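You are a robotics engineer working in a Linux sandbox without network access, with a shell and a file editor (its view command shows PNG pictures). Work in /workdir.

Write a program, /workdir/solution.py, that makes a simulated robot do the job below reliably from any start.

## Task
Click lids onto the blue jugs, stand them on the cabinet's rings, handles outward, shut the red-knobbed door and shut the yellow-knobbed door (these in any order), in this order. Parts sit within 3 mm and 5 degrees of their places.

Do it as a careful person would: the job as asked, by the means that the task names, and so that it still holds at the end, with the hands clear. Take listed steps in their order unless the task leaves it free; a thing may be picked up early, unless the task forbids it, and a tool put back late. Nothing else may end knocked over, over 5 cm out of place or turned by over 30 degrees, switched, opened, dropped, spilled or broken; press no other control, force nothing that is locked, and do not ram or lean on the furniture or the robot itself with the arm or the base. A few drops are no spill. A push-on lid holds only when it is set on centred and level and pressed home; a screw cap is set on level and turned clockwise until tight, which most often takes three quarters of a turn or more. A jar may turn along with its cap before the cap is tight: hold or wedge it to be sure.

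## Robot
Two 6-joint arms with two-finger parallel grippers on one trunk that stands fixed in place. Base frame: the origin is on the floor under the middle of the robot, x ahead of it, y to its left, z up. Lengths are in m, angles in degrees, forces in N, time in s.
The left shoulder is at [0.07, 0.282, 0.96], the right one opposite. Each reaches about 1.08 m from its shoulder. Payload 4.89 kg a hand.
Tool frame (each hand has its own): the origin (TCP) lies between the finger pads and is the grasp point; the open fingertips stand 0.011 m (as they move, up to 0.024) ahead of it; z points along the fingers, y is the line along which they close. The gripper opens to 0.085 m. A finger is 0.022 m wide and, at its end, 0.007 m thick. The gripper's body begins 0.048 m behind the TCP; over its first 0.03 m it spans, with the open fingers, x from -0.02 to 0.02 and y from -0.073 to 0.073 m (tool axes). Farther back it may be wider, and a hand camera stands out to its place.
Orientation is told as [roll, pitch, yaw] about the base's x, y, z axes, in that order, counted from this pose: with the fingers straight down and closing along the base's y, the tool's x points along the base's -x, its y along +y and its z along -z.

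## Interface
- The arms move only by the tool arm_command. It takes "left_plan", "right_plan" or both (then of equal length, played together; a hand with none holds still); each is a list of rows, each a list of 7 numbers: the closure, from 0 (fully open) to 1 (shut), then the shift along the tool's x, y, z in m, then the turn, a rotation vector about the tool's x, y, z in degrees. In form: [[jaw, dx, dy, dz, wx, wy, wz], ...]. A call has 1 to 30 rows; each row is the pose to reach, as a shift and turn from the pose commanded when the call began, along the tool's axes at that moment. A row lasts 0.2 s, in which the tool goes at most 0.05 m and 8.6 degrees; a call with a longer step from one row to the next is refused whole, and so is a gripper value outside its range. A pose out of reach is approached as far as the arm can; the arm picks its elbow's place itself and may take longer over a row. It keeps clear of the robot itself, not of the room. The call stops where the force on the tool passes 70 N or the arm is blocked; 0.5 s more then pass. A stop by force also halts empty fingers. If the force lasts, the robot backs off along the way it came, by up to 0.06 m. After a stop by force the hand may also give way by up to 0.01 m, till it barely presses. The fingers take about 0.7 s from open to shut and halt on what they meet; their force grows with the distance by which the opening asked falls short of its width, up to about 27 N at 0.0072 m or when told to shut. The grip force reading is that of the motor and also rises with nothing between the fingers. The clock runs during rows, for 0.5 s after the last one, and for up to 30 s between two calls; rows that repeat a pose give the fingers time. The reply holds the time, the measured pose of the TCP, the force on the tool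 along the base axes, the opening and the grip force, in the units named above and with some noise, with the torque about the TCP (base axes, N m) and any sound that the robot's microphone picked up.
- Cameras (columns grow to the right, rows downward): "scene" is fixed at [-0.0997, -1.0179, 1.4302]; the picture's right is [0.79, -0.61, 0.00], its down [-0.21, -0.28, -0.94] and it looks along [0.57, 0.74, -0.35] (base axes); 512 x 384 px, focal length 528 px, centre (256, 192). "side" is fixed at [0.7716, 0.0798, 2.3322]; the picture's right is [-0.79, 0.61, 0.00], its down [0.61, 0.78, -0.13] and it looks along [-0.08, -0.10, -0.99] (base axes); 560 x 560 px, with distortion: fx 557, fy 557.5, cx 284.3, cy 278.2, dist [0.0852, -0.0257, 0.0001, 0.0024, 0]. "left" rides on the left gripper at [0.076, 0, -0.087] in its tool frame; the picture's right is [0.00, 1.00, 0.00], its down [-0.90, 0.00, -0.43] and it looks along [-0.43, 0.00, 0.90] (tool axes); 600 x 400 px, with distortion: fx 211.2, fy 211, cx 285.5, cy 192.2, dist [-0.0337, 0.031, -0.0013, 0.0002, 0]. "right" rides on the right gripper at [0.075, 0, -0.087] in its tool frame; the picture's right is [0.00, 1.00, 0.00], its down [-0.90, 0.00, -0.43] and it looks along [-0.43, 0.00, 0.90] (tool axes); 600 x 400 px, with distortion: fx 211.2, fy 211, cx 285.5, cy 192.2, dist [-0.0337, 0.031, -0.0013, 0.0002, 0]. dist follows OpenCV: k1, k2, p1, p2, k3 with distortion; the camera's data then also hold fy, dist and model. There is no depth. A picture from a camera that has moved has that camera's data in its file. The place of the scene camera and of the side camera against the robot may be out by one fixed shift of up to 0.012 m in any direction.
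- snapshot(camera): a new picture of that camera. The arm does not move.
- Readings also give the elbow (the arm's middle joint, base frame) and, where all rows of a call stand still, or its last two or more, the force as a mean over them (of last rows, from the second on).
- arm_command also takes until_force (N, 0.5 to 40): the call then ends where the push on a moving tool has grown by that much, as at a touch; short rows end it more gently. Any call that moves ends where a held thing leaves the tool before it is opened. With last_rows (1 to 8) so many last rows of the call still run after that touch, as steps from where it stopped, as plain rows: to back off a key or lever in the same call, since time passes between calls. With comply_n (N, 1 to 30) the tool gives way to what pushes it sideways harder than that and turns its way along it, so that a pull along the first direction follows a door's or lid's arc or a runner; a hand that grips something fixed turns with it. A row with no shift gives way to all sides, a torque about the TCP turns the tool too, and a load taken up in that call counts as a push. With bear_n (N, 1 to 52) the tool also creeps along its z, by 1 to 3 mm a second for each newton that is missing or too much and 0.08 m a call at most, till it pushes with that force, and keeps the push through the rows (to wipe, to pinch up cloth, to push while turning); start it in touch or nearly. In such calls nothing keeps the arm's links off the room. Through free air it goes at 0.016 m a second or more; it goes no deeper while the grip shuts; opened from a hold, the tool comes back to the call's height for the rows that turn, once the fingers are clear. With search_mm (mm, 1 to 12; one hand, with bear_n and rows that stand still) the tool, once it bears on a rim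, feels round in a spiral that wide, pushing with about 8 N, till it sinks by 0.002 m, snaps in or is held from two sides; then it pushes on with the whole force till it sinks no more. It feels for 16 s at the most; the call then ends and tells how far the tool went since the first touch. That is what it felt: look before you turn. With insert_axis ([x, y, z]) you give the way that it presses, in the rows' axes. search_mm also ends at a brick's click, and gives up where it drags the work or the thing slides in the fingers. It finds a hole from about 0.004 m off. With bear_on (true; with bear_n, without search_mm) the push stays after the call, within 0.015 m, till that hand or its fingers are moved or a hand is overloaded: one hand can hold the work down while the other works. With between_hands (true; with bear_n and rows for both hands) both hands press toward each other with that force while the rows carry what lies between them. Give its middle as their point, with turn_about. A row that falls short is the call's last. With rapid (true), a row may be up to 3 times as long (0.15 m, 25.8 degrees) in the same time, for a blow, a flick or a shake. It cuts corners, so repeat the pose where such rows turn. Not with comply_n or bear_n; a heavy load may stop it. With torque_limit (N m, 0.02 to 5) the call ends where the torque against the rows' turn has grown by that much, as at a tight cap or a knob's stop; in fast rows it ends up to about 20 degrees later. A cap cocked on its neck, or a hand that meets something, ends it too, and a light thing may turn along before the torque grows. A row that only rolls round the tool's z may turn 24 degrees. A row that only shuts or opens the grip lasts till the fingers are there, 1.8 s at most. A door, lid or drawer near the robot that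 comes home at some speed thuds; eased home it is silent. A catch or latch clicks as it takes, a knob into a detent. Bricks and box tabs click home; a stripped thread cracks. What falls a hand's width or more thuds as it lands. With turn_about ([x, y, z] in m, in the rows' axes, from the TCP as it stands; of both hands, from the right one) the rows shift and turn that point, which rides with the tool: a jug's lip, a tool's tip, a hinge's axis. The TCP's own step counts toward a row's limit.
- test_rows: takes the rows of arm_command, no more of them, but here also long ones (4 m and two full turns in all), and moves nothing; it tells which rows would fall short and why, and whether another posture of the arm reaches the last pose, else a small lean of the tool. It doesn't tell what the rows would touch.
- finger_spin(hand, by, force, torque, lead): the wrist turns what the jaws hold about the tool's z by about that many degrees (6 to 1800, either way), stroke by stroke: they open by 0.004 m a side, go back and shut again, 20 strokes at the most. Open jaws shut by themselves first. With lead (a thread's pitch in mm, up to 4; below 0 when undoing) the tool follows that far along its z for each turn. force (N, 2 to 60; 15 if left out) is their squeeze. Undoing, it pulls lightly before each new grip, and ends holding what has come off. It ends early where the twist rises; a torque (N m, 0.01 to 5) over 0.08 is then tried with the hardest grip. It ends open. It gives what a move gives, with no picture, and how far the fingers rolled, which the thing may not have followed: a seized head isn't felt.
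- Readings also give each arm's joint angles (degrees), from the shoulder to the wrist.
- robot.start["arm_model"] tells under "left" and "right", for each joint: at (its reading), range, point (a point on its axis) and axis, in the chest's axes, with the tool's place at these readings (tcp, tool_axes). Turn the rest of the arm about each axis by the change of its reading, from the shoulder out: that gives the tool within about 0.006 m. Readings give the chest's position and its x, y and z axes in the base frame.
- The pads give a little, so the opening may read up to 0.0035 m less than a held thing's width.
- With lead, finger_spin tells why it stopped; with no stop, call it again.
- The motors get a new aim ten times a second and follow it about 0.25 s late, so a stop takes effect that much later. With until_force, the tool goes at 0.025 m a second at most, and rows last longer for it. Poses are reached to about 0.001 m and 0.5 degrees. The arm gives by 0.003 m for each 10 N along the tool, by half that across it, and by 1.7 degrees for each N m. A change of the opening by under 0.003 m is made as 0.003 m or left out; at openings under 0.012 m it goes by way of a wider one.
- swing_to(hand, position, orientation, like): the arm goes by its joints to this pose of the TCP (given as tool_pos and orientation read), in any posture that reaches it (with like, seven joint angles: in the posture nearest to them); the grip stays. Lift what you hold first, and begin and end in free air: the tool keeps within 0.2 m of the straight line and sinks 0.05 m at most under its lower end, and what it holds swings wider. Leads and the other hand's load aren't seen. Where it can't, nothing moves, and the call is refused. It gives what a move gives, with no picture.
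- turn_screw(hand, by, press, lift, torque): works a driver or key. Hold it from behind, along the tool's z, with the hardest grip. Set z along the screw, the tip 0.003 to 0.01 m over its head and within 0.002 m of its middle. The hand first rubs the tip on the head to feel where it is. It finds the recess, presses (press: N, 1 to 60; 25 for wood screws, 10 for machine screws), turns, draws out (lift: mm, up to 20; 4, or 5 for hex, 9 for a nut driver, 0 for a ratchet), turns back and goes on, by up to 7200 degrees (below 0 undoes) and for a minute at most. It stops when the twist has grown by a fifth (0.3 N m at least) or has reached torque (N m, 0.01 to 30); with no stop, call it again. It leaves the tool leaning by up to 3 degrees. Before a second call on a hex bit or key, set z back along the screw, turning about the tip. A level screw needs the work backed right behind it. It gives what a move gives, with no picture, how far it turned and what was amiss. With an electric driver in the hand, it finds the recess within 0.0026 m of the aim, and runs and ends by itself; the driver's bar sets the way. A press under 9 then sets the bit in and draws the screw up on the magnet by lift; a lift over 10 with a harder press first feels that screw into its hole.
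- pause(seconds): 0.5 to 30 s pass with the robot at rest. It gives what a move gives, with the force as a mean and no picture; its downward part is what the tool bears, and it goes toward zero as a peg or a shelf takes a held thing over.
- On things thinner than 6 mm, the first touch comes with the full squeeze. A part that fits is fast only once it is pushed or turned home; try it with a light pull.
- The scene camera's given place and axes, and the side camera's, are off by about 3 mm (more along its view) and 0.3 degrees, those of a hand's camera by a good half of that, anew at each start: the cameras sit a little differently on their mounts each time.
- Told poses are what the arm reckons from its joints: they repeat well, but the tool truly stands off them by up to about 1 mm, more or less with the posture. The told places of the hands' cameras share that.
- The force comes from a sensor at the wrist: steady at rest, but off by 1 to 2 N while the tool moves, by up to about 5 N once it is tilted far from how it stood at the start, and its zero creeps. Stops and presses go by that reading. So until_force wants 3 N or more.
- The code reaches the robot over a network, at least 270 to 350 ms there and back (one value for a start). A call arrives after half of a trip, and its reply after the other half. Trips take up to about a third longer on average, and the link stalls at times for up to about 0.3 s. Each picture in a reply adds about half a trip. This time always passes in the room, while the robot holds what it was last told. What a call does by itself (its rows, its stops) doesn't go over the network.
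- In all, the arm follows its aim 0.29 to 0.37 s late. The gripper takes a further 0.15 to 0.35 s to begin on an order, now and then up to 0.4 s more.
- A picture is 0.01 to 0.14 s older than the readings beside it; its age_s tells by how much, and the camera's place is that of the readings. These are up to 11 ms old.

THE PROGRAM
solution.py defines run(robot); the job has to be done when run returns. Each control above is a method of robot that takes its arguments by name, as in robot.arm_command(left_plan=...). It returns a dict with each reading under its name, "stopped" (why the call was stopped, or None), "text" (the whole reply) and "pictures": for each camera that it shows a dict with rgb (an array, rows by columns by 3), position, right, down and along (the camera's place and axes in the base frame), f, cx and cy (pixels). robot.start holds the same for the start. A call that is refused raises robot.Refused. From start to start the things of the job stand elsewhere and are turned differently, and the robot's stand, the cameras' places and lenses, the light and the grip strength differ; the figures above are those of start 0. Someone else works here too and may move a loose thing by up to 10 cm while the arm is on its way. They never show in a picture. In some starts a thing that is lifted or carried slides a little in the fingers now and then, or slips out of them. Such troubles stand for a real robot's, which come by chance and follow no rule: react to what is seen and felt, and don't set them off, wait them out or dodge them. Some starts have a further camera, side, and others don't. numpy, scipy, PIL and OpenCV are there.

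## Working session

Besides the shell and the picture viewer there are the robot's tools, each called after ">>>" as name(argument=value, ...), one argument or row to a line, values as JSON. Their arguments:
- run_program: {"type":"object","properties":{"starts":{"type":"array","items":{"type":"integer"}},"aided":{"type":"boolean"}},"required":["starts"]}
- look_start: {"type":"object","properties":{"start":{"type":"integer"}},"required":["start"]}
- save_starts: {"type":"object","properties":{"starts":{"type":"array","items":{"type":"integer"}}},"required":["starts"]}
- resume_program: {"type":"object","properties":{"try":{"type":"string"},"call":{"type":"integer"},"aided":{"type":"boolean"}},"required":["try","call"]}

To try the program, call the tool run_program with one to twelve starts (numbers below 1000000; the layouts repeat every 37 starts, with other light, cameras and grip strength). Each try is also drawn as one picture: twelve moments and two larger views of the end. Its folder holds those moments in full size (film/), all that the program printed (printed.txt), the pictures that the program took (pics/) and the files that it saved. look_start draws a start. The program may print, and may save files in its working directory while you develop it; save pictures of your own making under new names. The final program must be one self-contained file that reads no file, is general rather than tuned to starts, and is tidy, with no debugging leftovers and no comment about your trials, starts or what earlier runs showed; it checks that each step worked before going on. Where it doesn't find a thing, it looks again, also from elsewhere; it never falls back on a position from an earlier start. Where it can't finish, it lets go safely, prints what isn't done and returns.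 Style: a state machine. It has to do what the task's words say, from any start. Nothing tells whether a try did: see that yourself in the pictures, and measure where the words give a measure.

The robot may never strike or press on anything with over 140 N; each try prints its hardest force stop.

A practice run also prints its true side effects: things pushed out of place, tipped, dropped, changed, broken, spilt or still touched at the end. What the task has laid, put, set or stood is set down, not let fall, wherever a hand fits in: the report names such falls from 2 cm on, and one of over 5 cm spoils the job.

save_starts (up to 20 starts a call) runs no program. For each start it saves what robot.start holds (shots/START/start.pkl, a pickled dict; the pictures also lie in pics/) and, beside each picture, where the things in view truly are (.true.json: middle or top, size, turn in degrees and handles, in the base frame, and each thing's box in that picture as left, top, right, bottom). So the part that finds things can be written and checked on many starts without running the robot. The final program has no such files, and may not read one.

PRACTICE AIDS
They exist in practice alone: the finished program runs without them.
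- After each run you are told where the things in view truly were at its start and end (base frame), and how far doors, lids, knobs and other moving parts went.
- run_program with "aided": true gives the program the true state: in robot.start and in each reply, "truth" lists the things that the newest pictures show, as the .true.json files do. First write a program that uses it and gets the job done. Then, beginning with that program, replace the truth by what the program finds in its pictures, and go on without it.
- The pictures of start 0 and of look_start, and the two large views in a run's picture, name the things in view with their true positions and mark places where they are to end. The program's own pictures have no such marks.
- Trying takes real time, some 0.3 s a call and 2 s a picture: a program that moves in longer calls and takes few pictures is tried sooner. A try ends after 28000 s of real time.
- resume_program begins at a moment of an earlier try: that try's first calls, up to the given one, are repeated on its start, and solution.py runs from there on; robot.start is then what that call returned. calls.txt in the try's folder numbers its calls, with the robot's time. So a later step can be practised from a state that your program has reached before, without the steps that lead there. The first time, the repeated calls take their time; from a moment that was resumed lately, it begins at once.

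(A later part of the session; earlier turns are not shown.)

```bash
cd /workdir/runs; grep -v "stop='touch'" 013_start3/log.txt | cut -c1-170 | grep -v "^ choose\|^ take\|^ carry\|door "
```

```text
 find_cabinet #0 t=0 real=0 
 survey #8 t=18 real=12 
  stock from 14 views; doors {'red': 110.77039353568848, 'yellow': 109.92430695481981} cabinet [815.1  86.8 721.2] -45.1 [([0.685, 0.216, 0.722], 112.0), ([0.944, -0.043,
     Jug [-329.8 -153.2    0. ]  None False err [-0.1 -0.5 -1.3] [-1.1 -0.1 -0.8] dyaw 0 tilt 0/0
     Jug [-285.   120.2    0. ]  None False err [-2.1 -1.  -1.3] [-1.2 -0.7 -0.8] dyaw -0 tilt 0/0
     Jug [433.  -58.5   0. ]  None False err [-1.9 -0.7 -1.3] [-1.3 -0.2 -0.8] dyaw -0 tilt 0/0
     Lid [-125.1 -116.9    0. ]    err [-1.1 -0.2 -0.8]  dyaw 0 tilt 0/0
     Lid [ 130.2 -163.2    0. ]    err [-1.5 -0.6 -0.8]  dyaw 2 tilt 0/0
     Lid [   0.1 -116.9    0. ]    err [-0.6 -0.8 -0.8]  dyaw -1 tilt 0/0
APPROACH #38 t=83 real=77 right Lid tab 0>0 (-0.13,-0.12)>(-0.33,-0.15)  c6.9
    locate #42 Lid n1 sup 0.99/0.99 cnt 97 moved [-0.9  0.4  0. ] 0.0deg err [-1.9  0.3 -0.8]  dyaw 0 tilt 0/0
    locate #44 Lid n2 sup 0.89/0.90 cnt 113 moved [ 0.4 -0.1  0. ] 0.0deg err [-1.6  0.2 -0.8]  dyaw 0 tilt 0/0
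    locate #47 Lid n1 sup 0.88/0.88 cnt 121 moved [0.6 0.7 0. ] 0.0deg err [-0.9  0.9 -0.8]  dyaw 0 tilt 0/0
    held #50 Lid sup 0.82 cnt 116 w 0.0120 moved [0.6 0.5 0.1] 0.1deg err [-1.3  0.3  0.3]  dyaw 0 tilt 0/0
    held #54 Lid sup 0.82 cnt 117 w 0.0120 moved [-1.2 -0.3 -4.9] 2.2deg err [-0.1  0.3  0.8]  dyaw 0 tilt 2/2
 seat_lid #54 t=128 real=107 
    held #55 Lid sup 0.80 cnt 117 w 0.0120 moved [ 0. -0. -0.] 0.0deg err [-0.1  0.2  0.8]  dyaw 0 tilt 2/2
    locate #57 Jug n1 sup 0.88/0.88 cnt 133 moved [-1.1  1.2  0. ] 0.6deg err [-1.   0.7 -1.3] [-1.5  0.8 -0.8] dyaw -0 tilt 0/0
    held #59 Lid sup 0.80 cnt 117 w 0.0120 moved [ 0.1  0.2 -0.1] 0.0deg err [-0.4  0.6  0.7]  dyaw 0 tilt 1/0
    locate #59 Jug n2 sup 0.76/0.72 cnt 105 moved [0.9 0.2 0. ] 0.6deg err [-0.3  0.9 -1.3] [-1.3  1.3 -0.8] dyaw 0 tilt 0/0
    feel left 6.8
 press_lid #61 t=141 real=119 
      #66 r stop=None F=[-1.1 -1.  19.8] w=0.0120 ['heard: snap']
    locate #70 Jug n1 sup 0.75/0.75 cnt 175 moved [ 1.1 -0.1  0. ] 0.4deg err [-0.   1.8 -1.3] [ 0.3  1.  -0.8] dyaw -0 tilt 0/0
APPROACH #70 t=154 real=138 left Lid tab 15>15 (0.00,-0.12)>(-0.29,0.12)  c6.3
    locate #77 Lid n1 sup 0.98/0.98 cnt 98 moved [ 0.1 -0.1  0. ] 0.0deg err [-0.5 -0.9 -0.8]  dyaw -1 tilt 0/0
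    locate #79 Lid n2 sup 0.94/0.94 cnt 118 moved [0.2 0.2 0. ] 0.0deg err [-0.3 -0.6 -0.8]  dyaw -1 tilt 0/0
    locate #82 Lid n1 sup 0.90/0.90 cnt 126 moved [0.1 0.7 0. ] 0.0deg err [-0.2  0.  -0.8]  dyaw -1 tilt 0/0
    held #85 Lid sup 0.96 cnt 124 w 0.0120 moved [ 0.   0.8 -0.6] 0.0deg err [-0.3 -0.  -1.1]  dyaw 0 tilt 0/0
      #86 l stop='stopped in row 14 (left hand): the held thing left the tool; the commanded pose is now the measured one' F=[ 0.4 -0.1 -0.8] w=0.0000 ['heard: thud']
TROUBLE carry the left arm was stopped: stopped in row 14 (left hand): the held thing left the tool; the commanded pose is now the measured one
 recover #86 t=197 real=165 
 survey #89 t=207 real=169 
  stock from 8 views; doors {'red': 110.12418213081465, 'yellow': 110.41346422713389} cabinet [815.1  86.8 721.2] -45.1 [([0.685, 0.216, 0.722], 112.0), ([0.944, -0.043, 
     Jug [-329.  -153.1    0. ] kept -90.05662127209808 True err [-0.4  0.  -1.3] [-0.3 -0.7 -0.8] dyaw 0 tilt 0/0
     Jug [-285.1  120.2    0. ] kept None False err [-2.1 -1.  -1.3] [-1.3 -1.  -0.8] dyaw 0 tilt 0/0
     Jug [433.3 -58.8   0. ] kept None False err [-1.9 -1.2 -1.3] [-1.7 -0.8 -0.8] dyaw 0 tilt 0/0
     Lid [ 129.9 -163.2    0. ] kept   err [-1.8 -1.4 -0.8]  dyaw 2 tilt 0/0
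     Lid [-94.5 -88.6   0. ]    err [-1.4  0.2 -0.8]  dyaw 0 tilt 0/0
APPROACH #109 t=244 real=209 left Lid tab 15>15 (0.13,-0.16)>(-0.29,0.12)  c6.6
    locate #113 Lid n1 sup 0.86/0.86 cnt 92 moved [0.9 0.7 0. ] 0.0deg err [-0.8 -0.7 -0.8]  dyaw 2 tilt 0/0
    locate #115 Lid n2 sup 0.90/0.93 cnt 119 moved [0. 0. 0.] 0.0deg err [-0.8 -0.6 -0.8]  dyaw 2 tilt 0/0
    locate #118 Lid n1 sup 0.93/0.93 cnt 125 moved [0.2 0.1 0. ] 0.0deg err [-0.6 -0.5 -0.8]  dyaw 2 tilt 0/0
    held #121 Lid sup 0.93 cnt 124 w 0.0120 moved [-0.2 -0.6 -0.3] 0.0deg err [-0.1 -0.3 -0.9]  dyaw 0 tilt 0/0
    held #125 Lid sup 0.90 cnt 125 w 0.0120 moved [-0.  -0.1 -0.2] 0.1deg err [-0.6 -0.6 -1.6]  dyaw 0 tilt 0/0
 seat_lid #125 t=295 real=246 
    held #126 Lid sup 0.91 cnt 125 w 0.0120 moved [0.  0.  0.1] 0.1deg err [-0.6 -0.6 -1.6]  dyaw 0 tilt 0/0
    locate #128 Jug n1 sup 0.90/0.90 cnt 133 moved [0.5 1.2 0. ] 0.0deg err [-1.6  0.2 -1.3] [-0.8  0.2 -0.8] dyaw 0 tilt 0/0
    held #130 Lid sup 0.88 cnt 123 w 0.0120 moved [-0.4  0.1 -5.9] 0.1deg err [-0.5 -0.4 -0.4]  dyaw 0 tilt 0/0
    locate #130 Jug n2 sup 0.83/0.82 cnt 135 moved [0.3 0.2 0. ] 0.4deg err [-1.4  0.3 -1.3] [-0.7 -0.1 -0.8] dyaw 0 tilt 0/0
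    feel left 5.3
 press_lid #134 t=312 real=264 
      #139 l stop=None F=[-1.4 -2.3 21.3] w=0.0120 ['heard: snap']
    locate #143 Jug n1 sup 0.81/0.81 cnt 188 moved [-0.4 -0.1  0. ] 0.5deg err [-1.8  0.3 -1.3] [-0.9  0.5 -0.8] dyaw -0 tilt 0/0
APPROACH #143 t=324 real=286 right Jug flat 35>35 (0.43,-0.06)>(0.11,-0.09)  c3.3
    locate #148 Jug n1 sup 0.75/0.75 cnt 242 moved [0.9 1.3 0. ] 0.0deg err [-1.   0.2 -1.3] [-0.7  0.5 -0.8] dyaw 0 tilt 0/0
    locate #150 Jug n2 sup 0.66/0.62 cnt 273 moved [-0.3 -0.8  0. ] 0.2deg err [-1.4 -0.6 -1.3] [-1.3 -0.4 -0.8] dyaw 0 tilt 0/0
    feel left 4.8
    locate #153 Jug n1 sup 0.67/0.55 cnt 281 moved [1.9 0.6 0. ] 0.5deg err [-1.4  0.  -1.3] [-0.9 -0.5 -0.8] dyaw 1 tilt 0/0
    held #156 Jug sup 0.61 cnt 219 w 0.0093 moved [3.6 2.4 3.3] 1.4deg err [-0.8 -0.5  1.9] [-1.7 -0.6  2.2] dyaw 1 tilt 1/1
    held #161 Jug sup 0.50 cnt 218 w 0.0093 moved [ 0.1 -0.5 -0.5] 0.3deg err [-0.8  0.2 -0.9] [-1.3 -0.6 -1.4] dyaw -0 tilt 3/1
 set_down #161 t=371 real=325 
    feel left 6.5
    lowered to 0.0
    locate #166 Jug n1 sup 0.72/0.72 cnt 269 moved [ 1.6 -4.6  0. ] 0.2deg err [-0.2  0.6 -1.3] [-0.1  0.3 -0.8] dyaw -1 tilt 0/0
APPROACH #166 t=381 real=332 right Lid tab 0>0 (-0.09,-0.09)>(0.12,-0.09)  c0.6
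    locate #170 Lid n1 sup 0.97/0.97 cnt 95 moved [ 0.1 -1.1  0. ] 0.0deg err [-1.3 -1.  -0.8]  dyaw 0 tilt 0/0
    locate #172 Lid n2 sup 0.87/0.83 cnt 110 moved [0.1 0.3 0. ] 0.0deg err [-1.2 -0.7 -0.8]  dyaw 0 tilt 0/0
    locate #175 Lid n1 sup 0.74/0.74 cnt 119 moved [0.5 0.5 0. ] 0.0deg err [-0.7 -0.2 -0.8]  dyaw 0 tilt 0/0
    held #178 Lid sup 0.85 cnt 114 w 0.0120 moved [-0.9  1.   1.4] 0.0deg err [-1.3 -0.7  0.4]  dyaw -0 tilt 1/1
    held #181 Lid sup 0.59 cnt 113 w 0.0120 moved [4.1 2.9 1.8] 9.5deg err [-0.4  0.3  2.4]  dyaw -0 tilt 1/9
TROUBLE carry the load has swung too far in the fingers
 recover #181 t=406 real=352 
    feel left 16.3
    lowered to 9.3
 survey #194 t=438 real=370 
  stock from 8 views; doors {'red': 110.02452108209968, 'yellow': 110.20944671747979} cabinet [815.1  86.8 721.2] -45.1 [([0.685, 0.216, 0.722], 112.0), ([0.944, -0.043, 
     Jug [-328.9 -153.2    0. ] kept -90.05662127209808 True err [-0.4 -0.1 -1.3] [-0.3 -0.8 -0.8] dyaw 0 tilt 0/0
     Jug [-285.1  120.4    0. ] kept 173.45951504042375 True err [-2.  -0.8 -1.3] [-1.2 -0.9 -0.8] dyaw 0 tilt 0/0
     Jug [116.  -89.1   0. ] kept None False err [-2.1 -0.1 -1.3] [-1.9 -0.2 -0.8] dyaw -1 tilt 0/0
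     Lid [-114.9  -88.     0. ]    err [-1.4  0.  -0.8]  dyaw -4 tilt 0/0
APPROACH #215 t=477 real=413 right Lid tab 0>0 (-0.11,-0.09)>(0.12,-0.09)  c0.6
    locate #219 Lid n1 sup 0.99/0.99 cnt 91 moved [ 2.8 -1.4  0. ] 0.0deg err [ 1.4 -1.4 -0.8]  dyaw -4 tilt 0/0
    locate #222 Lid n2 sup 0.87/0.93 cnt 114 moved [-0.7  0.1  0. ] 0.0deg err [ 0.7 -1.2 -0.8]  dyaw -4 tilt 0/0
    locate #225 Lid n1 sup 0.05/0.05 cnt 121 moved [2.3 1.1 0. ] 0.0deg err [-30.1  87.9  -0.8]  dyaw -4 tilt 0/0
TROUBLE take a lid is not where it was
 recover #225 t=505 real=430 
 survey #228 t=517 real=436 
  stock from 8 views; doors {'red': 110.28763991478623, 'yellow': 110.31157874191275} cabinet [815.1  86.8 721.2] -45.1 [([0.685, 0.216, 0.722], 112.0), ([0.944, -0.043, 
     Jug [-328.9 -153.1    0. ] kept -90.05662127209808 True err [-0.4 -0.  -1.3] [-0.3 -0.7 -0.8] dyaw 0 tilt 0/0
     Jug [-285.2  120.3    0. ] kept 173.45951504042375 True err [-2.1 -0.8 -1.3] [-1.3 -1.  -0.8] dyaw 0 tilt 0/0
     Jug [116.2 -88.9   0. ] kept None False err [-1.8 -0.1 -1.3] [-1.6 -0.2 -0.8] dyaw -1 tilt 0/0
     Lid [ -28.3 -127.3    0. ]    err [-1.1 -1.  -0.8]  dyaw -1 tilt 0/0
APPROACH #247 t=553 real=470 right Lid tab 15>15 (-0.03,-0.13)>(0.12,-0.09)  c0.6
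    locate #251 Lid n1 sup 0.97/0.97 cnt 96 moved [0.6 2.2 0. ] 0.0deg err [-0.5  1.2 -0.8]  dyaw -1 tilt 0/0
    locate #253 Lid n2 sup 0.86/0.89 cnt 119 moved [ 0.5 -0.2  0. ] 0.0deg err [-0.   1.  -0.8]  dyaw -1 tilt 0/0
    locate #256 Lid n1 sup 0.87/0.87 cnt 126 moved [ 0.7 -0.5  0. ] 0.0deg err [ 0.7  0.5 -0.8]  dyaw -1 tilt 0/0
    held #259 Lid sup 0.93 cnt 124 w 0.0120 moved [1.2 0.1 0.4] 0.1deg err [-0.1  1.  -0.1]  dyaw 0 tilt 0/0
      #260 r stop='stopped in row 9 (right hand): the held thing left the tool; the commanded pose is now the measured one' F=[-0.1  0.7  0.1] w=0.0000 ['heard: thud']
TROUBLE carry the right arm was stopped: stopped in row 9 (right hand): the held thing left the tool; the commanded pose is now the measured one
 recover #260 t=586 real=491 
 survey #264 t=598 real=497 
  stock from 8 views; doors {'red': 109.9673821394302, 'yellow': 110.25585567368108} cabinet [815.1  86.8 721.2] -45.1 [([0.685, 0.216, 0.722], 112.0), ([0.944, -0.043, 0
     Jug [-328.9 -153.2    0. ] kept -90.05662127209808 True err [-0.3 -0.1 -1.3] [-0.3 -0.8 -0.8] dyaw 0 tilt 0/0
     Jug [-285.1  120.7    0. ] kept 173.45951504042375 True err [-1.8 -0.7 -1.3] [-1.1 -1.1 -0.8] dyaw 0 tilt 0/0
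     Jug [115.8 -89.1   0. ] kept None False err [-2.3  0.  -1.3] [-1.9  0.  -0.8] dyaw -1 tilt 0/0
     Lid [ -41.1 -125.7    0. ]    err [-1.9 -0.8 -0.8]  dyaw 0 tilt 0/0
APPROACH #284 t=635 real=532 right Lid tab 15>15 (-0.04,-0.13)>(0.12,-0.09)  c0.7
    locate #288 Lid n1 sup 0.97/0.97 cnt 96 moved [0.9 2.3 0. ] 0.0deg err [-1.   1.5 -0.8]  dyaw 0 tilt 0/0
    locate #290 Lid n2 sup 0.84/0.89 cnt 120 moved [ 0.6 -0.4  0. ] 0.0deg err [-0.5  1.1 -0.8]  dyaw 0 tilt 0/0
    locate #293 Lid n1 sup 0.86/0.86 cnt 126 moved [ 0.7 -0.4  0. ] 0.0deg err [ 0.2  0.8 -0.8]  dyaw 0 tilt 0/0
    held #296 Lid sup 0.90 cnt 125 w 0.0120 moved [ 1.5 -0.2  0.7] 0.1deg err [0.1 0.6 0.2]  dyaw -0 tilt 0/0
    held #299 Lid sup 0.84 cnt 127 w 0.0120 moved [-0.2  0.4  0.4] 0.1deg err [-0.2  0.7  0.1]  dyaw -0 tilt 0/0
 seat_lid #299 t=671 real=555 
    held #300 Lid sup 0.85 cnt 127 w 0.0120 moved [-0.1  0.2  0. ] 0.1deg err [-0.2 -0.1  0.2]  dyaw -0 tilt 0/0
    locate #302 Jug n1 sup 0.76/0.76 cnt 215 moved [1.8 2.5 0. ] 0.8deg err [-0.6  2.4 -1.3] [-0.9  1.8 -0.8] dyaw -0 tilt 0/0
    held #304 Lid sup 0.86 cnt 125 w 0.0120 moved [-0.4 -0.2 -2.7] 0.1deg err [-0.5  0.7  0.1]  dyaw -0 tilt 1/0
    locate #304 Jug n2 sup 0.72/0.80 cnt 148 moved [-0.4 -0.5  0. ] 0.0deg err [-1.   1.9 -1.3] [-1.2  1.3 -0.8] dyaw -0 tilt 0/0
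    feel left 6.2
 press_lid #306 t=684 real=566 
      #311 r stop=None F=[-1.4 -1.1 19.2] w=0.0120 ['heard: snap']
    locate #315 Jug n1 sup 0.88/0.88 cnt 201 moved [-0.4  1.   0. ] 0.3deg err [-1.3  0.9 -1.3] [-1.3  1.6 -0.8] dyaw 0 tilt 0/0
APPROACH #315 t=697 real=577 left Jug tab 15>15 (0.11,-0.09)>(0.11,-0.09)  c3.2
    locate #320 Jug n1 sup 0.89/0.89 cnt 191 moved [ 0.3 -0.8  0. ] 0.1deg err [-1.   0.1 -1.3] [-1.1  0.7 -0.8] dyaw 0 tilt 0/0
    locate #322 Jug n2 sup 0.90/0.91 cnt 200 moved [0. 0. 0.] 0.0deg err [-1.   0.1 -1.3] [-1.   0.8 -0.8] dyaw 0 tilt 0/0
    locate #325 Jug n1 sup 0.86/0.86 cnt 232 moved [ 0.2 -0.1  0. ] 0.1deg err [-0.8  0.  -1.3] [-0.7  0.7 -0.8] dyaw 0 tilt 0/0
    held #328 Jug sup 0.83 cnt 229 w 0.0120 moved [ 0.4  0.2 -0.7] 0.5deg err [-1.1  0.2 -1.1] [-0.8  1.2 -1.6] dyaw -0 tilt 0/0
    held #330 Jug sup 0.78 cnt 231 w 0.0120 moved [0.2 1.5 0.1] 0.7deg err [-0.6  1.2 -1.7] [-0.5  1.2 -1.1] dyaw -0 tilt 0/1
 set_down #330 t=729 real=596 
    feel left 7.0
    lowered to -0.0
    locate #336 Jug n1 sup 0.85/0.85 cnt 201 moved [ 0.1 -2.6  0. ] 0.0deg err [-1.4  0.3 -1.3] [-1.2  0.5 -0.8] dyaw -0 tilt 0/0
APPROACH #336 t=740 real=603 right Jug shelve 65>65 (0.11,-0.09)>(-0.00,0.09)  c2.0
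    locate #342 Jug n1 sup 0.91/0.91 cnt 206 moved [-0.1  0.8  0. ] 0.1deg err [-1.5  1.2 -1.3] [-1.3  1.4 -0.8] dyaw -0 tilt 0/0
    locate #345 Jug n2 sup 0.80/0.77 cnt 160 moved [-0.2  0.   0. ] 0.1deg err [-1.7  1.2 -1.3] [-1.5  1.6 -0.8] dyaw -0 tilt 0/0
    locate #348 Jug n1 sup 0.74/0.74 cnt 142 moved [ 1.8 -0.2  0. ] 0.0deg err [ 0.1  1.  -1.3] [ 0.3  1.4 -0.8] dyaw -0 tilt 0/0
    held #351 Jug sup 0.72 cnt 152 w 0.0231 moved [1.7 0.2 1.4] 0.2deg err [-0.9  0.3  1. ] [-0.9 -0.6  0.1] dyaw 1 tilt 0/0
    held #353 Jug sup 0.73 cnt 153 w 0.0231 moved [ 2.8  3.3 -3.7] 0.7deg err [ 2.1  2.4 -2.6] [ 2.2  1.2 -4. ] dyaw 0 tilt 1/1
 shelve #353 t=779 real=622 
    held #358 Jug sup 0.83 cnt 154 w 0.0231 moved [ 0.3 -0.2  0.2] 0.2deg err [ 2.2  2.1 -3. ] [ 3.   1.4 -3.8] dyaw 1 tilt 1/0
    ring seen off [-1.6 -0.1  0.5]
    feel left 4.2
    lowered to -2.5
    held #364 Jug sup 0.81 cnt 153 w 0.0231 moved [2.5 3.1 0.6] 1.3deg err [ 3.2  3.3 -2.9] [ 3.9  2.3 -4.8] dyaw 1 tilt 0/1
    ring seen off [-1.7 -0.   0.5]
    feel left 3.3
    lowered to -3.5
    held #369 Jug sup 0.80 cnt 151 w 0.0231 moved [3.  2.8 1.1] 1.7deg err [ 4.   3.2 -3.7] [ 3.7  3.1 -5.6] dyaw 1 tilt 1/1
    ring seen off [-1.5 -0.3  0.6]
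    feel left 3.0
    lowered to -3.9
    locate #374 Jug n1 sup 0.75/0.75 cnt 151 moved [1.1 0.3 0. ] 0.0deg err [ 3.2  2.4 -1.2] [ 4.3  1.6 -0.7] dyaw 1 tilt 0/0
    off ring [-2.5  0.3  0.6] 0.0deg True
APPROACH #374 t=822 real=667 left Jug shelve 65>65 (-0.29,0.12)>(-0.11,-0.09)  c4.1
    locate #379 Jug n1 sup 0.93/0.93 cnt 207 moved [0.1 0.7 0. ] 0.6deg err [-1.7  0.2 -1.3] [-0.8  0.5 -0.8] dyaw -0 tilt 0/0
    locate #382 Jug n2 sup 0.84/0.77 cnt 157 moved [-0.1  0.   0. ] 0.0deg err [-1.8  0.2 -1.3] [-0.9  0.5 -0.8] dyaw -0 tilt 0/0
    locate #385 Jug n1 sup 0.82/0.80 cnt 141 moved [ 0.4 -0.5  0. ] 0.0deg err [-1.3 -0.3 -1.3] [-0.4 -0.1 -0.8] dyaw -0 tilt 0/0
    held #388 Jug sup 0.68 cnt 150 w 0.0231 moved [ 1.2 -0.1  0.6] 0.1deg err [-0.3 -0.8 -0.2] [-0.4 -0.6 -0.7] dyaw -0 tilt 0/0
    held #393 Jug sup 0.70 cnt 177 w 0.0231 moved [ -4.3 -12.   -4.8] 5.4deg err [-0.6 -0.9 -0.4] [ 0.1 -0.7 -1. ] dyaw 0 tilt 6/6
 set_down #393 t=885 real=704 
    feel left 7.3
    lowered to 0.4
    locate #398 Jug n1 sup 0.79/0.79 cnt 165 moved [-0.3 -1.3  0. ] 0.0deg err [-0.7 -0.7 -1.3] [ 0.2 -1.5 -0.8] dyaw 1 tilt 0/0
APPROACH #398 t=894 real=709 right Jug shelve 65>65 (-0.11,-0.09)>(-0.11,0.09)  c2.4
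    locate #404 Jug n1 sup 0.89/0.89 cnt 207 moved [-1.  -0.8  0. ] 0.4deg err [-1.8 -1.4 -1.3] [-1.4 -2.2 -0.8] dyaw 1 tilt 0/0
    locate #407 Jug n2 sup 0.77/0.73 cnt 157 moved [-0.  -0.1  0. ] 0.1deg err [-1.9 -1.5 -1.3] [-1.5 -2.3 -0.8] dyaw 0 tilt 0/0
    locate #410 Jug n1 sup 0.73/0.73 cnt 141 moved [0.8 1.7 0. ] 0.0deg err [-1.1  0.2 -1.3] [-0.7 -0.6 -0.8] dyaw 0 tilt 0/0
    held #413 Jug sup 0.67 cnt 151 w 0.0228 moved [-0.   1.1  1. ] 0.2deg err [-0.7 -1.4  0.3] [ 0.7 -1.1 -0.1] dyaw 1 tilt 0/0
    held #415 Jug sup 0.52 cnt 151 w 0.0228 moved [ 0.4 -0.2  0. ] 0.3deg err [-1.1  0.1  0.8] [-0.2 -1.4  0.5] dyaw 1 tilt 0/0
 shelve #415 t=931 real=729 
    held #420 Jug sup 0.78 cnt 151 w 0.0228 moved [-0.1  0.1 -0.1] 0.1deg err [-0.6  0.1  0.6] [ 0.4 -0.5  0.3] dyaw 1 tilt 0/0
    ring seen off [-1.9  0.3  0.4]
    feel left 8.3
    lowered to 1.6
    held #426 Jug sup 0.77 cnt 149 w 0.0228 moved [ 0.2 -0.4  0.1] 0.2deg err [-0.5 -0.9  0.9] [ 0.8 -0.7  0.6] dyaw 1 tilt 1/0
    ring seen off [-2.   0.5  0.4]
    feel left 6.7
    lowered to 0.1
    locate #433 Jug n1 sup 0.81/0.81 cnt 158 moved [1. 1. 0.] 0.0deg err [ 2.5  2.6 -1.4] [ 3.6  1.9 -0.9] dyaw 1 tilt 0/0
    off ring [-3.4  0.4  0.4] -0.0deg True
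APPROACH #433 t=966 real=754 right Jug tab 0>0 (-0.33,-0.15)>(0.11,-0.09)  c4.5
    locate #438 Jug n1 sup 0.87/0.87 cnt 182 moved [-0.   1.7  0. ] 0.2deg err [-0.3  1.6 -1.3] [-0.   0.8 -0.8] dyaw -0 tilt 0/0
    locate #440 Jug n2 sup 0.82/0.78 cnt 171 moved [0.1 0.1 0. ] 0.0deg err [-0.2  1.7 -1.3] [ 0.1  0.9 -0.8] dyaw -0 tilt 0/0
    locate #443 Jug n1 sup 0.71/0.71 cnt 212 moved [0.  0.1 0. ] 0.7deg err [ 0.   1.7 -1.3] [ 1.   0.7 -0.8] dyaw -1 tilt 0/0
    held #446 Jug sup 0.76 cnt 207 w 0.0120 moved [0.8 4.2 1.5] 1.3deg err [-0.   1.8  0.5] [0.1 1.4 0.8] dyaw -1 tilt 1/1
    held #449 Jug sup 0.81 cnt 208 w 0.0120 moved [ 0.8 -0.5  0.8] 0.5deg err [-1.6 -1.6  0.8] [-1.5 -0.2  1. ] dyaw -1 tilt 0/0
 set_down #449 t=1003 real=778 
    feel left 9.0
    lowered to 2.0
    locate #454 Jug n1 sup 0.79/0.79 cnt 170 moved [1.4 0.5 0. ] 0.1deg err [-2.1 -1.4 -1.3] [-0.9 -0.2 -0.8] dyaw -1 tilt 0/0
APPROACH #454 t=1012 real=783 right Jug shelve 65>65 (0.11,-0.08)>(0.11,0.09)  c2.4
    locate #457 Jug n1 sup 0.89/0.89 cnt 205 moved [0.2 1.9 0. ] 0.5deg err [-1.9  0.3 -1.3] [-0.8  1.1 -0.8] dyaw -1 tilt 0/0
    locate #460 Jug n2 sup 0.80/0.77 cnt 156 moved [-0.1 -0.1  0. ] 0.1deg err [-2.   0.3 -1.3] [-0.9  1.2 -0.8] dyaw -1 tilt 0/0
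    locate #463 Jug n1 sup 0.67/0.67 cnt 141 moved [1.5 0.1 0. ] 0.0deg err [-0.5  0.4 -1.3] [ 0.6  1.3 -0.8] dyaw -1 tilt 0/0
    held #466 Jug sup 0.70 cnt 149 w 0.0231 moved [ 1.3 -0.1  1.9] 0.2deg err [-1.   1.2  1.2] [0.1 2.  0.9] dyaw -1 tilt 0/0
    held #468 Jug sup 0.54 cnt 149 w 0.0231 moved [-0.6  0.3 -0.3] 0.3deg err [-1.  -0.2  1. ] [-1.5 -0.3  0.7] dyaw -1 tilt 0/0
 shelve #468 t=1040 real=799 
TROUBLE shelve a jug nearby has left its place
 finish #473 t=1052 real=807 
    feel left 8.6
    lowered to 1.7
END {'move': 14, 'seat': 1, 'trouble': 5} real=818
```

```bash
cd /workdir/runs; grep -v "stop='touch'" 013_start32/log.txt | cut -c1-150 | grep -v "^ choose\|^ take\|^ carry\|door \|locate.*Lid\|held.*Lid\|feel left 2[0-9]" | awk '/APPROACH|TROUBLE|stock|^     [JL]|off ring|lowered|END|stop=/' ; echo; grep -v "stop='touch'" 013_start35/log.txt | cut -c1-150 | awk '/APPROACH|TROUBLE|stock|^     [JL]|off ring|END|stop=|choose/'
```

```text
  stock from 14 views; doors {'red': 110.94991966883491, 'yellow': 110.93301742645627} cabinet [787.2 -65.2 720.3] -90.0 [([0.787, 0.118, 0.722], 112.
     Jug [392.   19.3   0. ]  None False err [-1.9 -0.6 -2.2] [-2.4 -0.5 -1.7] dyaw -1 tilt 0/0
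     Jug [-479.4  -78.5   22.1]  None False err [-2.5  0.1 -1.5] [-1.9  0.4 -1.4] dyaw 5 tilt 86/84
     Jug [-484.7   61.    59.8]  None False err [-1.9  0.9 -1.3] [-1.9  0.2 -1.3] dyaw -1 tilt 80/81
     Lid [-119.4  -69.8    0. ]    err [-1.6  0.2 -1.7]  dyaw -1 tilt 0/0
     Lid [ 125.5 -116.3    0. ]    err [-1.2 -0.7 -1.7]  dyaw 1 tilt 0/0
     Lid [   0.2 -116.6    0. ]    err [-1.5 -0.4 -1.7]  dyaw -1 tilt 0/0
APPROACH #40 t=85 real=76 right Lid tab 0>0 (0.00,-0.12)>(0.39,0.02)  c11.0
TROUBLE take the fingers met something on their way in
  stock from 8 views; doors {'red': 110.02412550760613, 'yellow': 110.10691604582715} cabinet [787.2 -65.2 720.3] -90.0 [([0.787, 0.118, 0.722], 112.0
     Jug [392.1  19.5   0. ] kept None False err [-1.7 -0.7 -2.2] [-2.2 -0.6 -1.7] dyaw -1 tilt 0/0
     Jug [-479.5  -78.4   21.1] kept None False err [-2.5  0.2 -1.7] [-2.1  0.6 -1.1] dyaw 6 tilt 86/83
     Jug [-484.    60.5   60. ] kept None False err [-2.3  0.3 -1.1] [-2.2 -0.5 -1.1] dyaw -1 tilt 80/81
     Lid [-119.4  -70.     0. ] kept   err [-1.8  0.2 -1.7]  dyaw -1 tilt 0/0
     Lid [ 125.1 -117.     0. ] kept   err [-1.8 -0.4 -1.7]  dyaw 1 tilt 0/0
     Lid [  26.1 -102.1    0. ]    err [-1.9 -0.3 -1.7]  dyaw 5 tilt 0/0
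APPROACH #69 t=159 real=135 right Lid tab 28>28 (0.03,-0.10)>(0.39,0.02)  c11.5
      #98 r stop=None F=[-0.9 -0.2 18.2] w=0.0119 ['heard: snap']
APPROACH #102 t=234 real=205 left Jug rim 83>0 (-0.48,-0.08)>(-0.37,-0.06)  c3.0
    lowered to 2.6
APPROACH #126 t=288 real=240 left Lid tab 0>0 (0.13,-0.12)>(-0.37,-0.06)  c6.1
      #156 l stop=None F=[-1.2 -0.2 21.2] w=0.0119 ['heard: snap']
APPROACH #160 t=353 real=341 left Jug rim 68>15 (-0.48,0.06)>(0.11,-0.08)  c3.8
    lowered to 2.9
APPROACH #183 t=436 real=389 right Lid tab 0>0 (-0.12,-0.07)>(0.11,-0.08)  c1.0
TROUBLE seat_lid the lid does not go onto the jug
    lowered to 6.5
  stock from 8 views; doors {'red': 109.74806620442163, 'yellow': 110.20707085393047} cabinet [787.2 -65.2 720.3] -90.0 [([0.787, 0.119, 0.722], 112.0
     Jug [390.5  18.1   0. ] kept 171.60068667098176 True err [-2.1 -0.2 -2.2] [-2.6 -0.4 -1.7] dyaw -0 tilt 0/0
     Jug [-370.4  -61.3    0. ] kept -88.85282568284613 True err [-1.7 -0.  -2.2] [-1.4 -0.3 -1.7] dyaw 0 tilt 0/0
     Jug [108.9 -87.1   0. ] kept None False err [-2.   0.3 -2.2] [-0.6  0.2 -1.7] dyaw -1 tilt 0/0
     Lid [-109.1  -87.7    6.5] kept   err [-2.6 -1.2  4.9]  dyaw 0 tilt 0/0
APPROACH #305 t=680 real=576 left Lid tab 15>15 (-0.11,-0.09)>(0.11,-0.09)  c2.0
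      #337 l stop=None F=[-1.   1.  21.6] w=0.0119 ['heard: snap']
APPROACH #341 t=755 real=629 right Jug tab 0>0 (0.11,-0.09)>(0.11,-0.08)  c3.1
    lowered to -0.0
APPROACH #362 t=797 real=654 right Jug shelve 65>65 (0.11,-0.08)>(0.00,0.09)  c2.0
    lowered to -2.5
    lowered to -3.3
    lowered to -4.8
    off ring [-2.9 -0.1  0.6] 0.0deg True
APPROACH #398 t=870 real=707 left Jug shelve 65>65 (-0.37,-0.06)>(0.11,0.09)  c3.0
    lowered to 1.9
TROUBLE shelve a jug nearby has left its place
    lowered to 1.4
  stock from 8 views; doors {'red': 110.42668949774625, 'yellow': 110.1977161823595} cabinet [787.2 -65.2 720.3] -90.0 [([0.787, 0.119, 0.722], 112.0)
     Jug [390.2  18.    0. ] kept 171.60068667098176 True err [-2.2  0.1 -2.2] [-2.7 -0.1 -1.7] dyaw -0 tilt 0/0
     Jug [113.2 -85.    1.4] kept -88.85282568284613 True err [-2.7 -1.3 -0.8] [-1.8 -0.3 -0.6] dyaw -0 tilt 0/0
  stock from 16 views; doors {'red': 110.28578662067505, 'yellow': 110.27660338314699} cabinet [787.2 -65.2 720.3] -90.0 [([0.787, 0.119, 0.722], 112.
     Jug [390.3  18.2   0. ] kept 171.60068667098176 True err [-2.  -0.  -2.2] [-2.4 -0.4 -1.7] dyaw -0 tilt 0/0
     Jug [113.7 -84.9   1.4] kept -88.85282568284613 True err [-2.6 -1.7 -0.8] [-1.7 -0.3 -0.6] dyaw -0 tilt 0/0
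     Jug [ 0.5 90.1  9.5]  -63.0 True err [34.8 -0.7 -2.7] [158.8  -0.7  -2.2] dyaw 0 tilt 0/0
APPROACH #480 t=1070 real=844 right Jug shelve 65>65 (0.11,-0.08)>(-0.11,0.09)  c2.5
    lowered to 6.3
    lowered to 0.0
    off ring [-2.6  2.5  0.5] -0.1deg True
APPROACH #512 t=1143 real=903 right Jug tab 0>0 (0.39,0.02)>(0.11,-0.08)  c4.0
    lowered to 0.7
APPROACH #535 t=1208 real=958 left Jug shelve 65>65 (0.11,-0.09)>(0.11,0.09)  c2.3
TROUBLE shelve a jug nearby has left its place
    lowered to 1.4
  stock from 8 views; doors {'red': 110.11442102767312, 'yellow': 110.22919176858866} cabinet [787.2 -65.2 720.3] -90.0 [([0.787, 0.119, 0.722], 112.0
     Jug [116.8 -85.3   1.4] kept 171.60068667098176 True err [-2.2 -0.7 -0.9] [-2.3 -0.8 -0.9] dyaw 0 tilt 0/1
     Jug [ 0.1 90.2  9.5] kept -63.0 True err [34.9 -0.3 -2.7] [158.9  -0.3  -2.2] dyaw 0 tilt 0/0
     Jug [-111.2   93.8    9.5]  27.0 True err [27.9 16.6 -2.7] [123.9  70.1  -2.2] dyaw 57 tilt 0/0
APPROACH #589 t=1329 real=1042 left Jug shelve 65>65 (0.12,-0.09)>(0.11,0.09)  c3.1
    lowered to 1.1
    off ring [-3.8  0.1  0.2] 0.0deg True
TROUBLE choose no move is left that would help
END {'move': 15, 'trouble': 5, 'seat': 1, 'stuck': 1} real=1107

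  stock from 7 views; doors {'red': 114.67103865756181, 'yellow': 110.04352726768995} cabinet [709.5 -89.8 723.6] -45.0 [([0.579, 0.039, 0.722], 112.0
     Jug [377.7 -39.4   0. ]  None False err [ 0.2 -1.4  1.1] [-0.2 -0.2  1.6] dyaw 0 tilt 0/0
     Jug [-258.7 -125.5   32.2]  None False err [186.6 -52.9 -43.4] [130.5  35.6 -90.7] dyaw 59 tilt 0/86
     Lid [-117.9 -122.2    0. ]    err [-1.2  0.   1.6]  dyaw -1 tilt 0/0
     Lid [  21.7 -154.7    0. ]    err [-1.4 -1.5  1.6]  dyaw 0 tilt 0/0
  stock from 11 views; doors {'red': 114.67103865756181, 'yellow': 110.64936040745714} cabinet [709.5 -89.8 723.6] -45.0 [([0.579, 0.039, 0.722], 112.
     Jug [377.6 -39.5   0. ]  None False err [-0.1 -1.5  1.1] [-0.6 -0.6  1.6] dyaw 0 tilt 0/0
     Jug [-258.7 -125.5   32.2]  None False err [186.6 -52.9 -43.4] [130.5  35.6 -90.7] dyaw 59 tilt 0/86
     Lid [-117.9 -122.2    0. ]    err [-1.2  0.   1.6]  dyaw -1 tilt 0/0
     Lid [  21.7 -154.2    0. ]    err [-1.1 -1.2  1.6]  dyaw 0 tilt 0/0
  stock from 15 views; doors {'red': 114.67103865756181, 'yellow': 111.06561878272154} cabinet [709.5 -89.8 723.6] -45.0 [([0.579, 0.039, 0.722], 112.
     Jug [377.7 -39.6   0. ]  None False err [-0.  -1.5  1.1] [-0.4 -0.5  1.6] dyaw 0 tilt 0/0
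     Jug [-259.1 -126.2   32.2]  None False err [185.3 -52.5 -43.9] [128.3  35.9 -91.4] dyaw 59 tilt 0/86
     Lid [-118.  -122.1    0. ]    err [-1.2  0.2  1.6]  dyaw -1 tilt 0/0
     Lid [  21.7 -154.1    0. ]    err [-1.  -1.1  1.6]  dyaw 3 tilt 0/0
 choose #39 t=96 real=98 
APPROACH #39 t=96 real=100 right Lid tab 15>15 (0.02,-0.15)>(0.38,-0.04)  c6.0
      #67 r stop=None F=[-0.2 -0.3 18. ] w=0.0120 ['heard: snap']
 choose #71 t=167 real=159 
APPROACH #71 t=167 real=200 right Lid tab 0>0 (-0.12,-0.12)>(0.00,-0.08)  c1.3
TROUBLE approach a jug nearby has left its place
  stock from 4 views; doors {'red': 114.67103865756181, 'yellow': 110.95520134785822} cabinet [709.5 -89.8 723.6] -45.0 [([0.579, 0.039, 0.722], 112.0
     Jug [376.9 -40.8   0. ] kept 42.303668878368114 True err [-0.4 -0.7  1.1] [-0.7  0.6  1.6] dyaw 1 tilt 0/0
     Jug [-207.8   -8.4   36.2]  None False err [168.7 -60.9 -38.6] [ 73.3  14.2 -81.2] dyaw 40 tilt 0/86
     Lid [-118.3 -122.5    0. ] kept   err [-1.7  0.2  1.6]  dyaw -1 tilt 0/0
  stock from 8 views; doors {'red': 114.67103865756181, 'yellow': 110.87302797318343} cabinet [709.5 -89.8 723.6] -45.0 [([0.579, 0.039, 0.722], 112.0
     Jug [376.8 -40.9   0. ] kept 42.303668878368114 True err [-0.6 -0.8  1.1] [-0.9  0.3  1.6] dyaw 0 tilt 0/0
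     Jug [-271.9 -161.1   35.4]  None False err [151.2 -67.5 -39.5] [ 92.8  23.  -82.1] dyaw 61 tilt 0/86
     Lid [-118.1 -122.3    0. ] kept   err [-1.5  0.2  1.6]  dyaw -1 tilt 0/0
  stock from 12 views; doors {'red': 114.67103865756181, 'yellow': 110.98816006753763} cabinet [709.5 -89.8 723.6] -45.0 [([0.579, 0.039, 0.722], 112.
     Jug [376.8 -40.9   0. ] kept 42.303668878368114 True err [-0.5 -0.8  1.1] [-0.9  0.4  1.6] dyaw 0 tilt 0/0
     Jug [-213.4  -25.4   38.2]  None False err [152.5 -67.  -38.9] [ 59.    9.5 -82.1] dyaw 43 tilt 0/88
     Lid [-118.2 -121.7    0. ] kept   err [-1.1  0.7  1.6]  dyaw -1 tilt 0/0
 choose #103 t=272 real=280 
APPROACH #103 t=272 real=378 right Jug tab 15>15 (0.38,-0.04)>(0.37,-0.06)  c1.5
 choose #123 t=336 real=413 
APPROACH #123 t=336 real=505 right Jug tab 0>0 (0.37,-0.06)>(0.37,-0.06)  c1.4
 choose #140 t=393 real=538 
APPROACH #140 t=393 real=620 right Jug tab 0>0 (0.37,-0.06)>(0.37,-0.06)  c1.5
 choose #157 t=450 real=651 
APPROACH #157 t=450 real=724 right Jug tab 0>0 (0.37,-0.06)>(0.37,-0.06)  c1.4
 choose #175 t=515 real=758 
APPROACH #175 t=515 real=828 right Jug tab 0>0 (0.37,-0.06)>(0.37,-0.06)  c1.5
 choose #193 t=574 real=857 
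APPROACH #193 t=574 real=953 right Jug tab 0>0 (0.37,-0.06)>(0.37,-0.06)  c1.6
 choose #210 t=634 real=988 
APPROACH #210 t=634 real=1084 right Jug tab 0>0 (0.37,-0.06)>(0.37,-0.06)  c1.4
 choose #230 t=702 real=1125 
APPROACH #230 t=702 real=1215 right Jug tab 0>0 (0.37,-0.06)>(0.37,-0.06)  c1.4
 choose #249 t=762 real=1250 
APPROACH #249 t=762 real=1341 right Jug tab 0>0 (0.37,-0.06)>(0.37,-0.06)  c1.5
 choose #266 t=820 real=1379 
APPROACH #266 t=820 real=1469 right Jug tab 0>0 (0.37,-0.06)>(0.37,-0.12)  c1.6
 choose #285 t=880 real=1507 
END {'move': 12, 'seat': 1, 'trouble': 1} real=1513
```

```bash
cd /workdir/dev; cat lib.py vlib.py | head -80; cat offplan.py; head -30 ../runs/013_start17/calls.txt | cut -c1-200
```

```text
import glob
exec(''.join(open(f).read() for f in sorted(glob.glob('/workdir/dev/p[0-9]_*.py')))+open('/workdir/dev/truth.py').read())
from common import *
from lib import *
from view import *
import time
class FH:
    def __init__(s,side): s.side=side; s.mount=np.eye(4)
def views_of(run):
    D=pickle.load(open(f'/workdir/runs/{run}/dump.pkl','rb')); H={k:FH(k) for k in('left','right')}; V=[]
    for d in D:
        h=H[d['side']]; h.pose=d['tool']; h.width=d['width']; v=View(d['pic'],h); v.rgb=d['pic']['rgb']; v.tag=d['tag']; v.truth=d.get('truth'); v.d=d; V.append(v)
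    return V,H
def start_of(run): return int(run.split('start')[1])
R8=['008_start%d'%n for n in (0,3,8,16,21,28,32,35)]
def bluepic(v): return cv2.cvtColor(np.clip(128+v.blue*400,0,255).astype(np.uint8),cv2.COLOR_GRAY2RGB)
def crop(im,c,r,sc):
    M=np.float32([[sc,0,r*sc-c[0]*sc],[0,sc,r*sc-c[1]*sc]]); return cv2.warpAffine(im,M,(2*r*sc,2*r*sc),flags=cv2.INTER_CUBIC),M
def dots(im,px,M=None,col=(255,0,0),r=1):
    if M is not None: px=px@M[:,:2].T+M[:,2]
    for p in px: cv2.circle(im,tuple(int(round(x*8)) for x in p),r*8,col,-1,cv2.LINE_AA,3)
np.set_printoptions(precision=2,suppress=True,linewidth=200)
def calibrated(run):
    V,H=views_of(run); s,T=load(start_of(run)); S=truth_scene(T); S2=Scene(S.cabinet.copy(),dict(S.doors))
    calibrate([v for v in V if v.tag in('calib','first','survey')],S2,list(H.values()))
    return V,H,S,S2
def overlay(v,shape,pose,screens=(),r=None,sc=4,f=None,size=450):
    p,n,l=shape.outline(v,pose); seen=v.sees(apply(pose,p),screens); px=v.project(apply(pose,p))
    c=(px.min(0)+px.max(0))/2; r=int(np.ptp(px,axis=0).max()/2+8)
    im,M=crop((f or (lambda v:bright(v.rgb)))(v),c,r,6); k=size/im.shape[0]; im=cv2.resize(im,(size,size),interpolation=cv2.INTER_AREA); M=M*k
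    dots(im,px[seen],M); dots(im,px[~seen],M,(255,255,0)); return im
def compare(things,S):
    out=[]; T=S.jugs+S.lids; used=set()
    for t in things:
        m=min(T,key=lambda u:np.linalg.norm(u.middle-t.middle)+(type(u)!=type(t))); d=np.linalg.norm(m.middle-t.middle)*1000
        if d<30: used.add(m)
        out.append('%s%s %.2f d%.1f%s'%('FALSE ' if d>=30 else '','L' if isinstance(t,Lid) else ('J' if t.upright else 'lyJ')+'+'*t.lidded,getattr(t,'support',0),d,'' if isinstance(t,Lid) else ' a%.0f'%gap(m.pose,t.pose)[1]))
    return ' | '.join(out)+''.join(' MISSING %s%s'%(type(m).__name__,S.local(m.middle)) for m in T if m not in used)
from lib import *
import sys,time
class H:
    def __init__(s,side,st):
        s.side=side; s.kinematics=Kinematics(st['arm_model'][side],shift(*st['chest position'])); sg=1 if side=='left' else -1
        s.park=s.pose=hand_pose(s.kinematics.base+[0.36,0.14*sg,0.24],sg*15)
def desc(S,m):
    if m is None: return 'NONE'
    t=m.target; l=S.local(t[:3,3]); tool=m.thing.pose@m.grasp.tool
    if m.onto is not None: return '%s-LID%.0f'%(m.hand.side[0],180-tilt_of(tool))
    if S.inside(t[:3,3]): return '%s-RING%.0f'%(m.hand.side[0],180-tilt_of(tool))
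    return '%s-%s%s%.0f>%.0f(%.2f,%.2f%s)'%(m.hand.side[0],'L'*isinstance(m.thing,Lid),m.grasp.kind,180-tilt_of(tool),180-tilt_of(t@m.grasp.tool),l[0],l[1],'' if tilt_of(t)<30 else ',lie')
def setup(n):
    s,T=load(n); S=truth_scene(T); hands=[H('left',s),H('right',s)]
    return S,Planner(S,hands,trunk_solids(shift(*s['chest position']),[h.kinematics for h in hands]))
def simulate(S,P):
    out=[]
    for it in range(16):
        if all(j.placed for j in S.jugs): return out,True
        m=P.next_move(); out.append(desc(S,m))
        if m is None: break
        if m.onto is not None:
            S.lids.remove(m.thing); m.onto.tab=heading_of((inverse(m.onto.pose)@m.target)[:3,0]); m.onto.clicked=True
        else:
            m.thing.left.append(m.thing.pose)
            if isinstance(m.thing,Jug): m.thing.placed=bool(S.inside(m.target[:3,3]))
            m.thing.pose=m.target
    return out,False
if __name__=='__main__':
  for n in map(int,sys.argv[1:]):
    S,P=setup(n); t=time.time(); out,ok=simulate(S,P)
    print(n,'OK' if ok else 'FAIL',len(out),'%.0fs'%(time.time()-t),*out,flush=True)
1 1.8 s arm_command
2 5.1 s arm_command
3 7.5 s arm_command
4 7.8 s snapshot
5 10.0 s arm_command
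6 13.5 s arm_command
7 17.1 s arm_command
8 17.4 s snapshot
9 21.9 s arm_command
10 30.7 s arm_command
11 36.7 s arm_command
12 37.0 s snapshot
13 39.8 s arm_command
14 40.1 s snapshot
15 45.5 s arm_command
16 45.9 s snapshot
17 51.3 s arm_command
18 51.6 s snapshot
19 55.0 s arm_command
20 55.4 s snapshot
21 58.2 s arm_command
22 58.5 s snapshot
23 61.0 s arm_command
24 61.4 s snapshot
```

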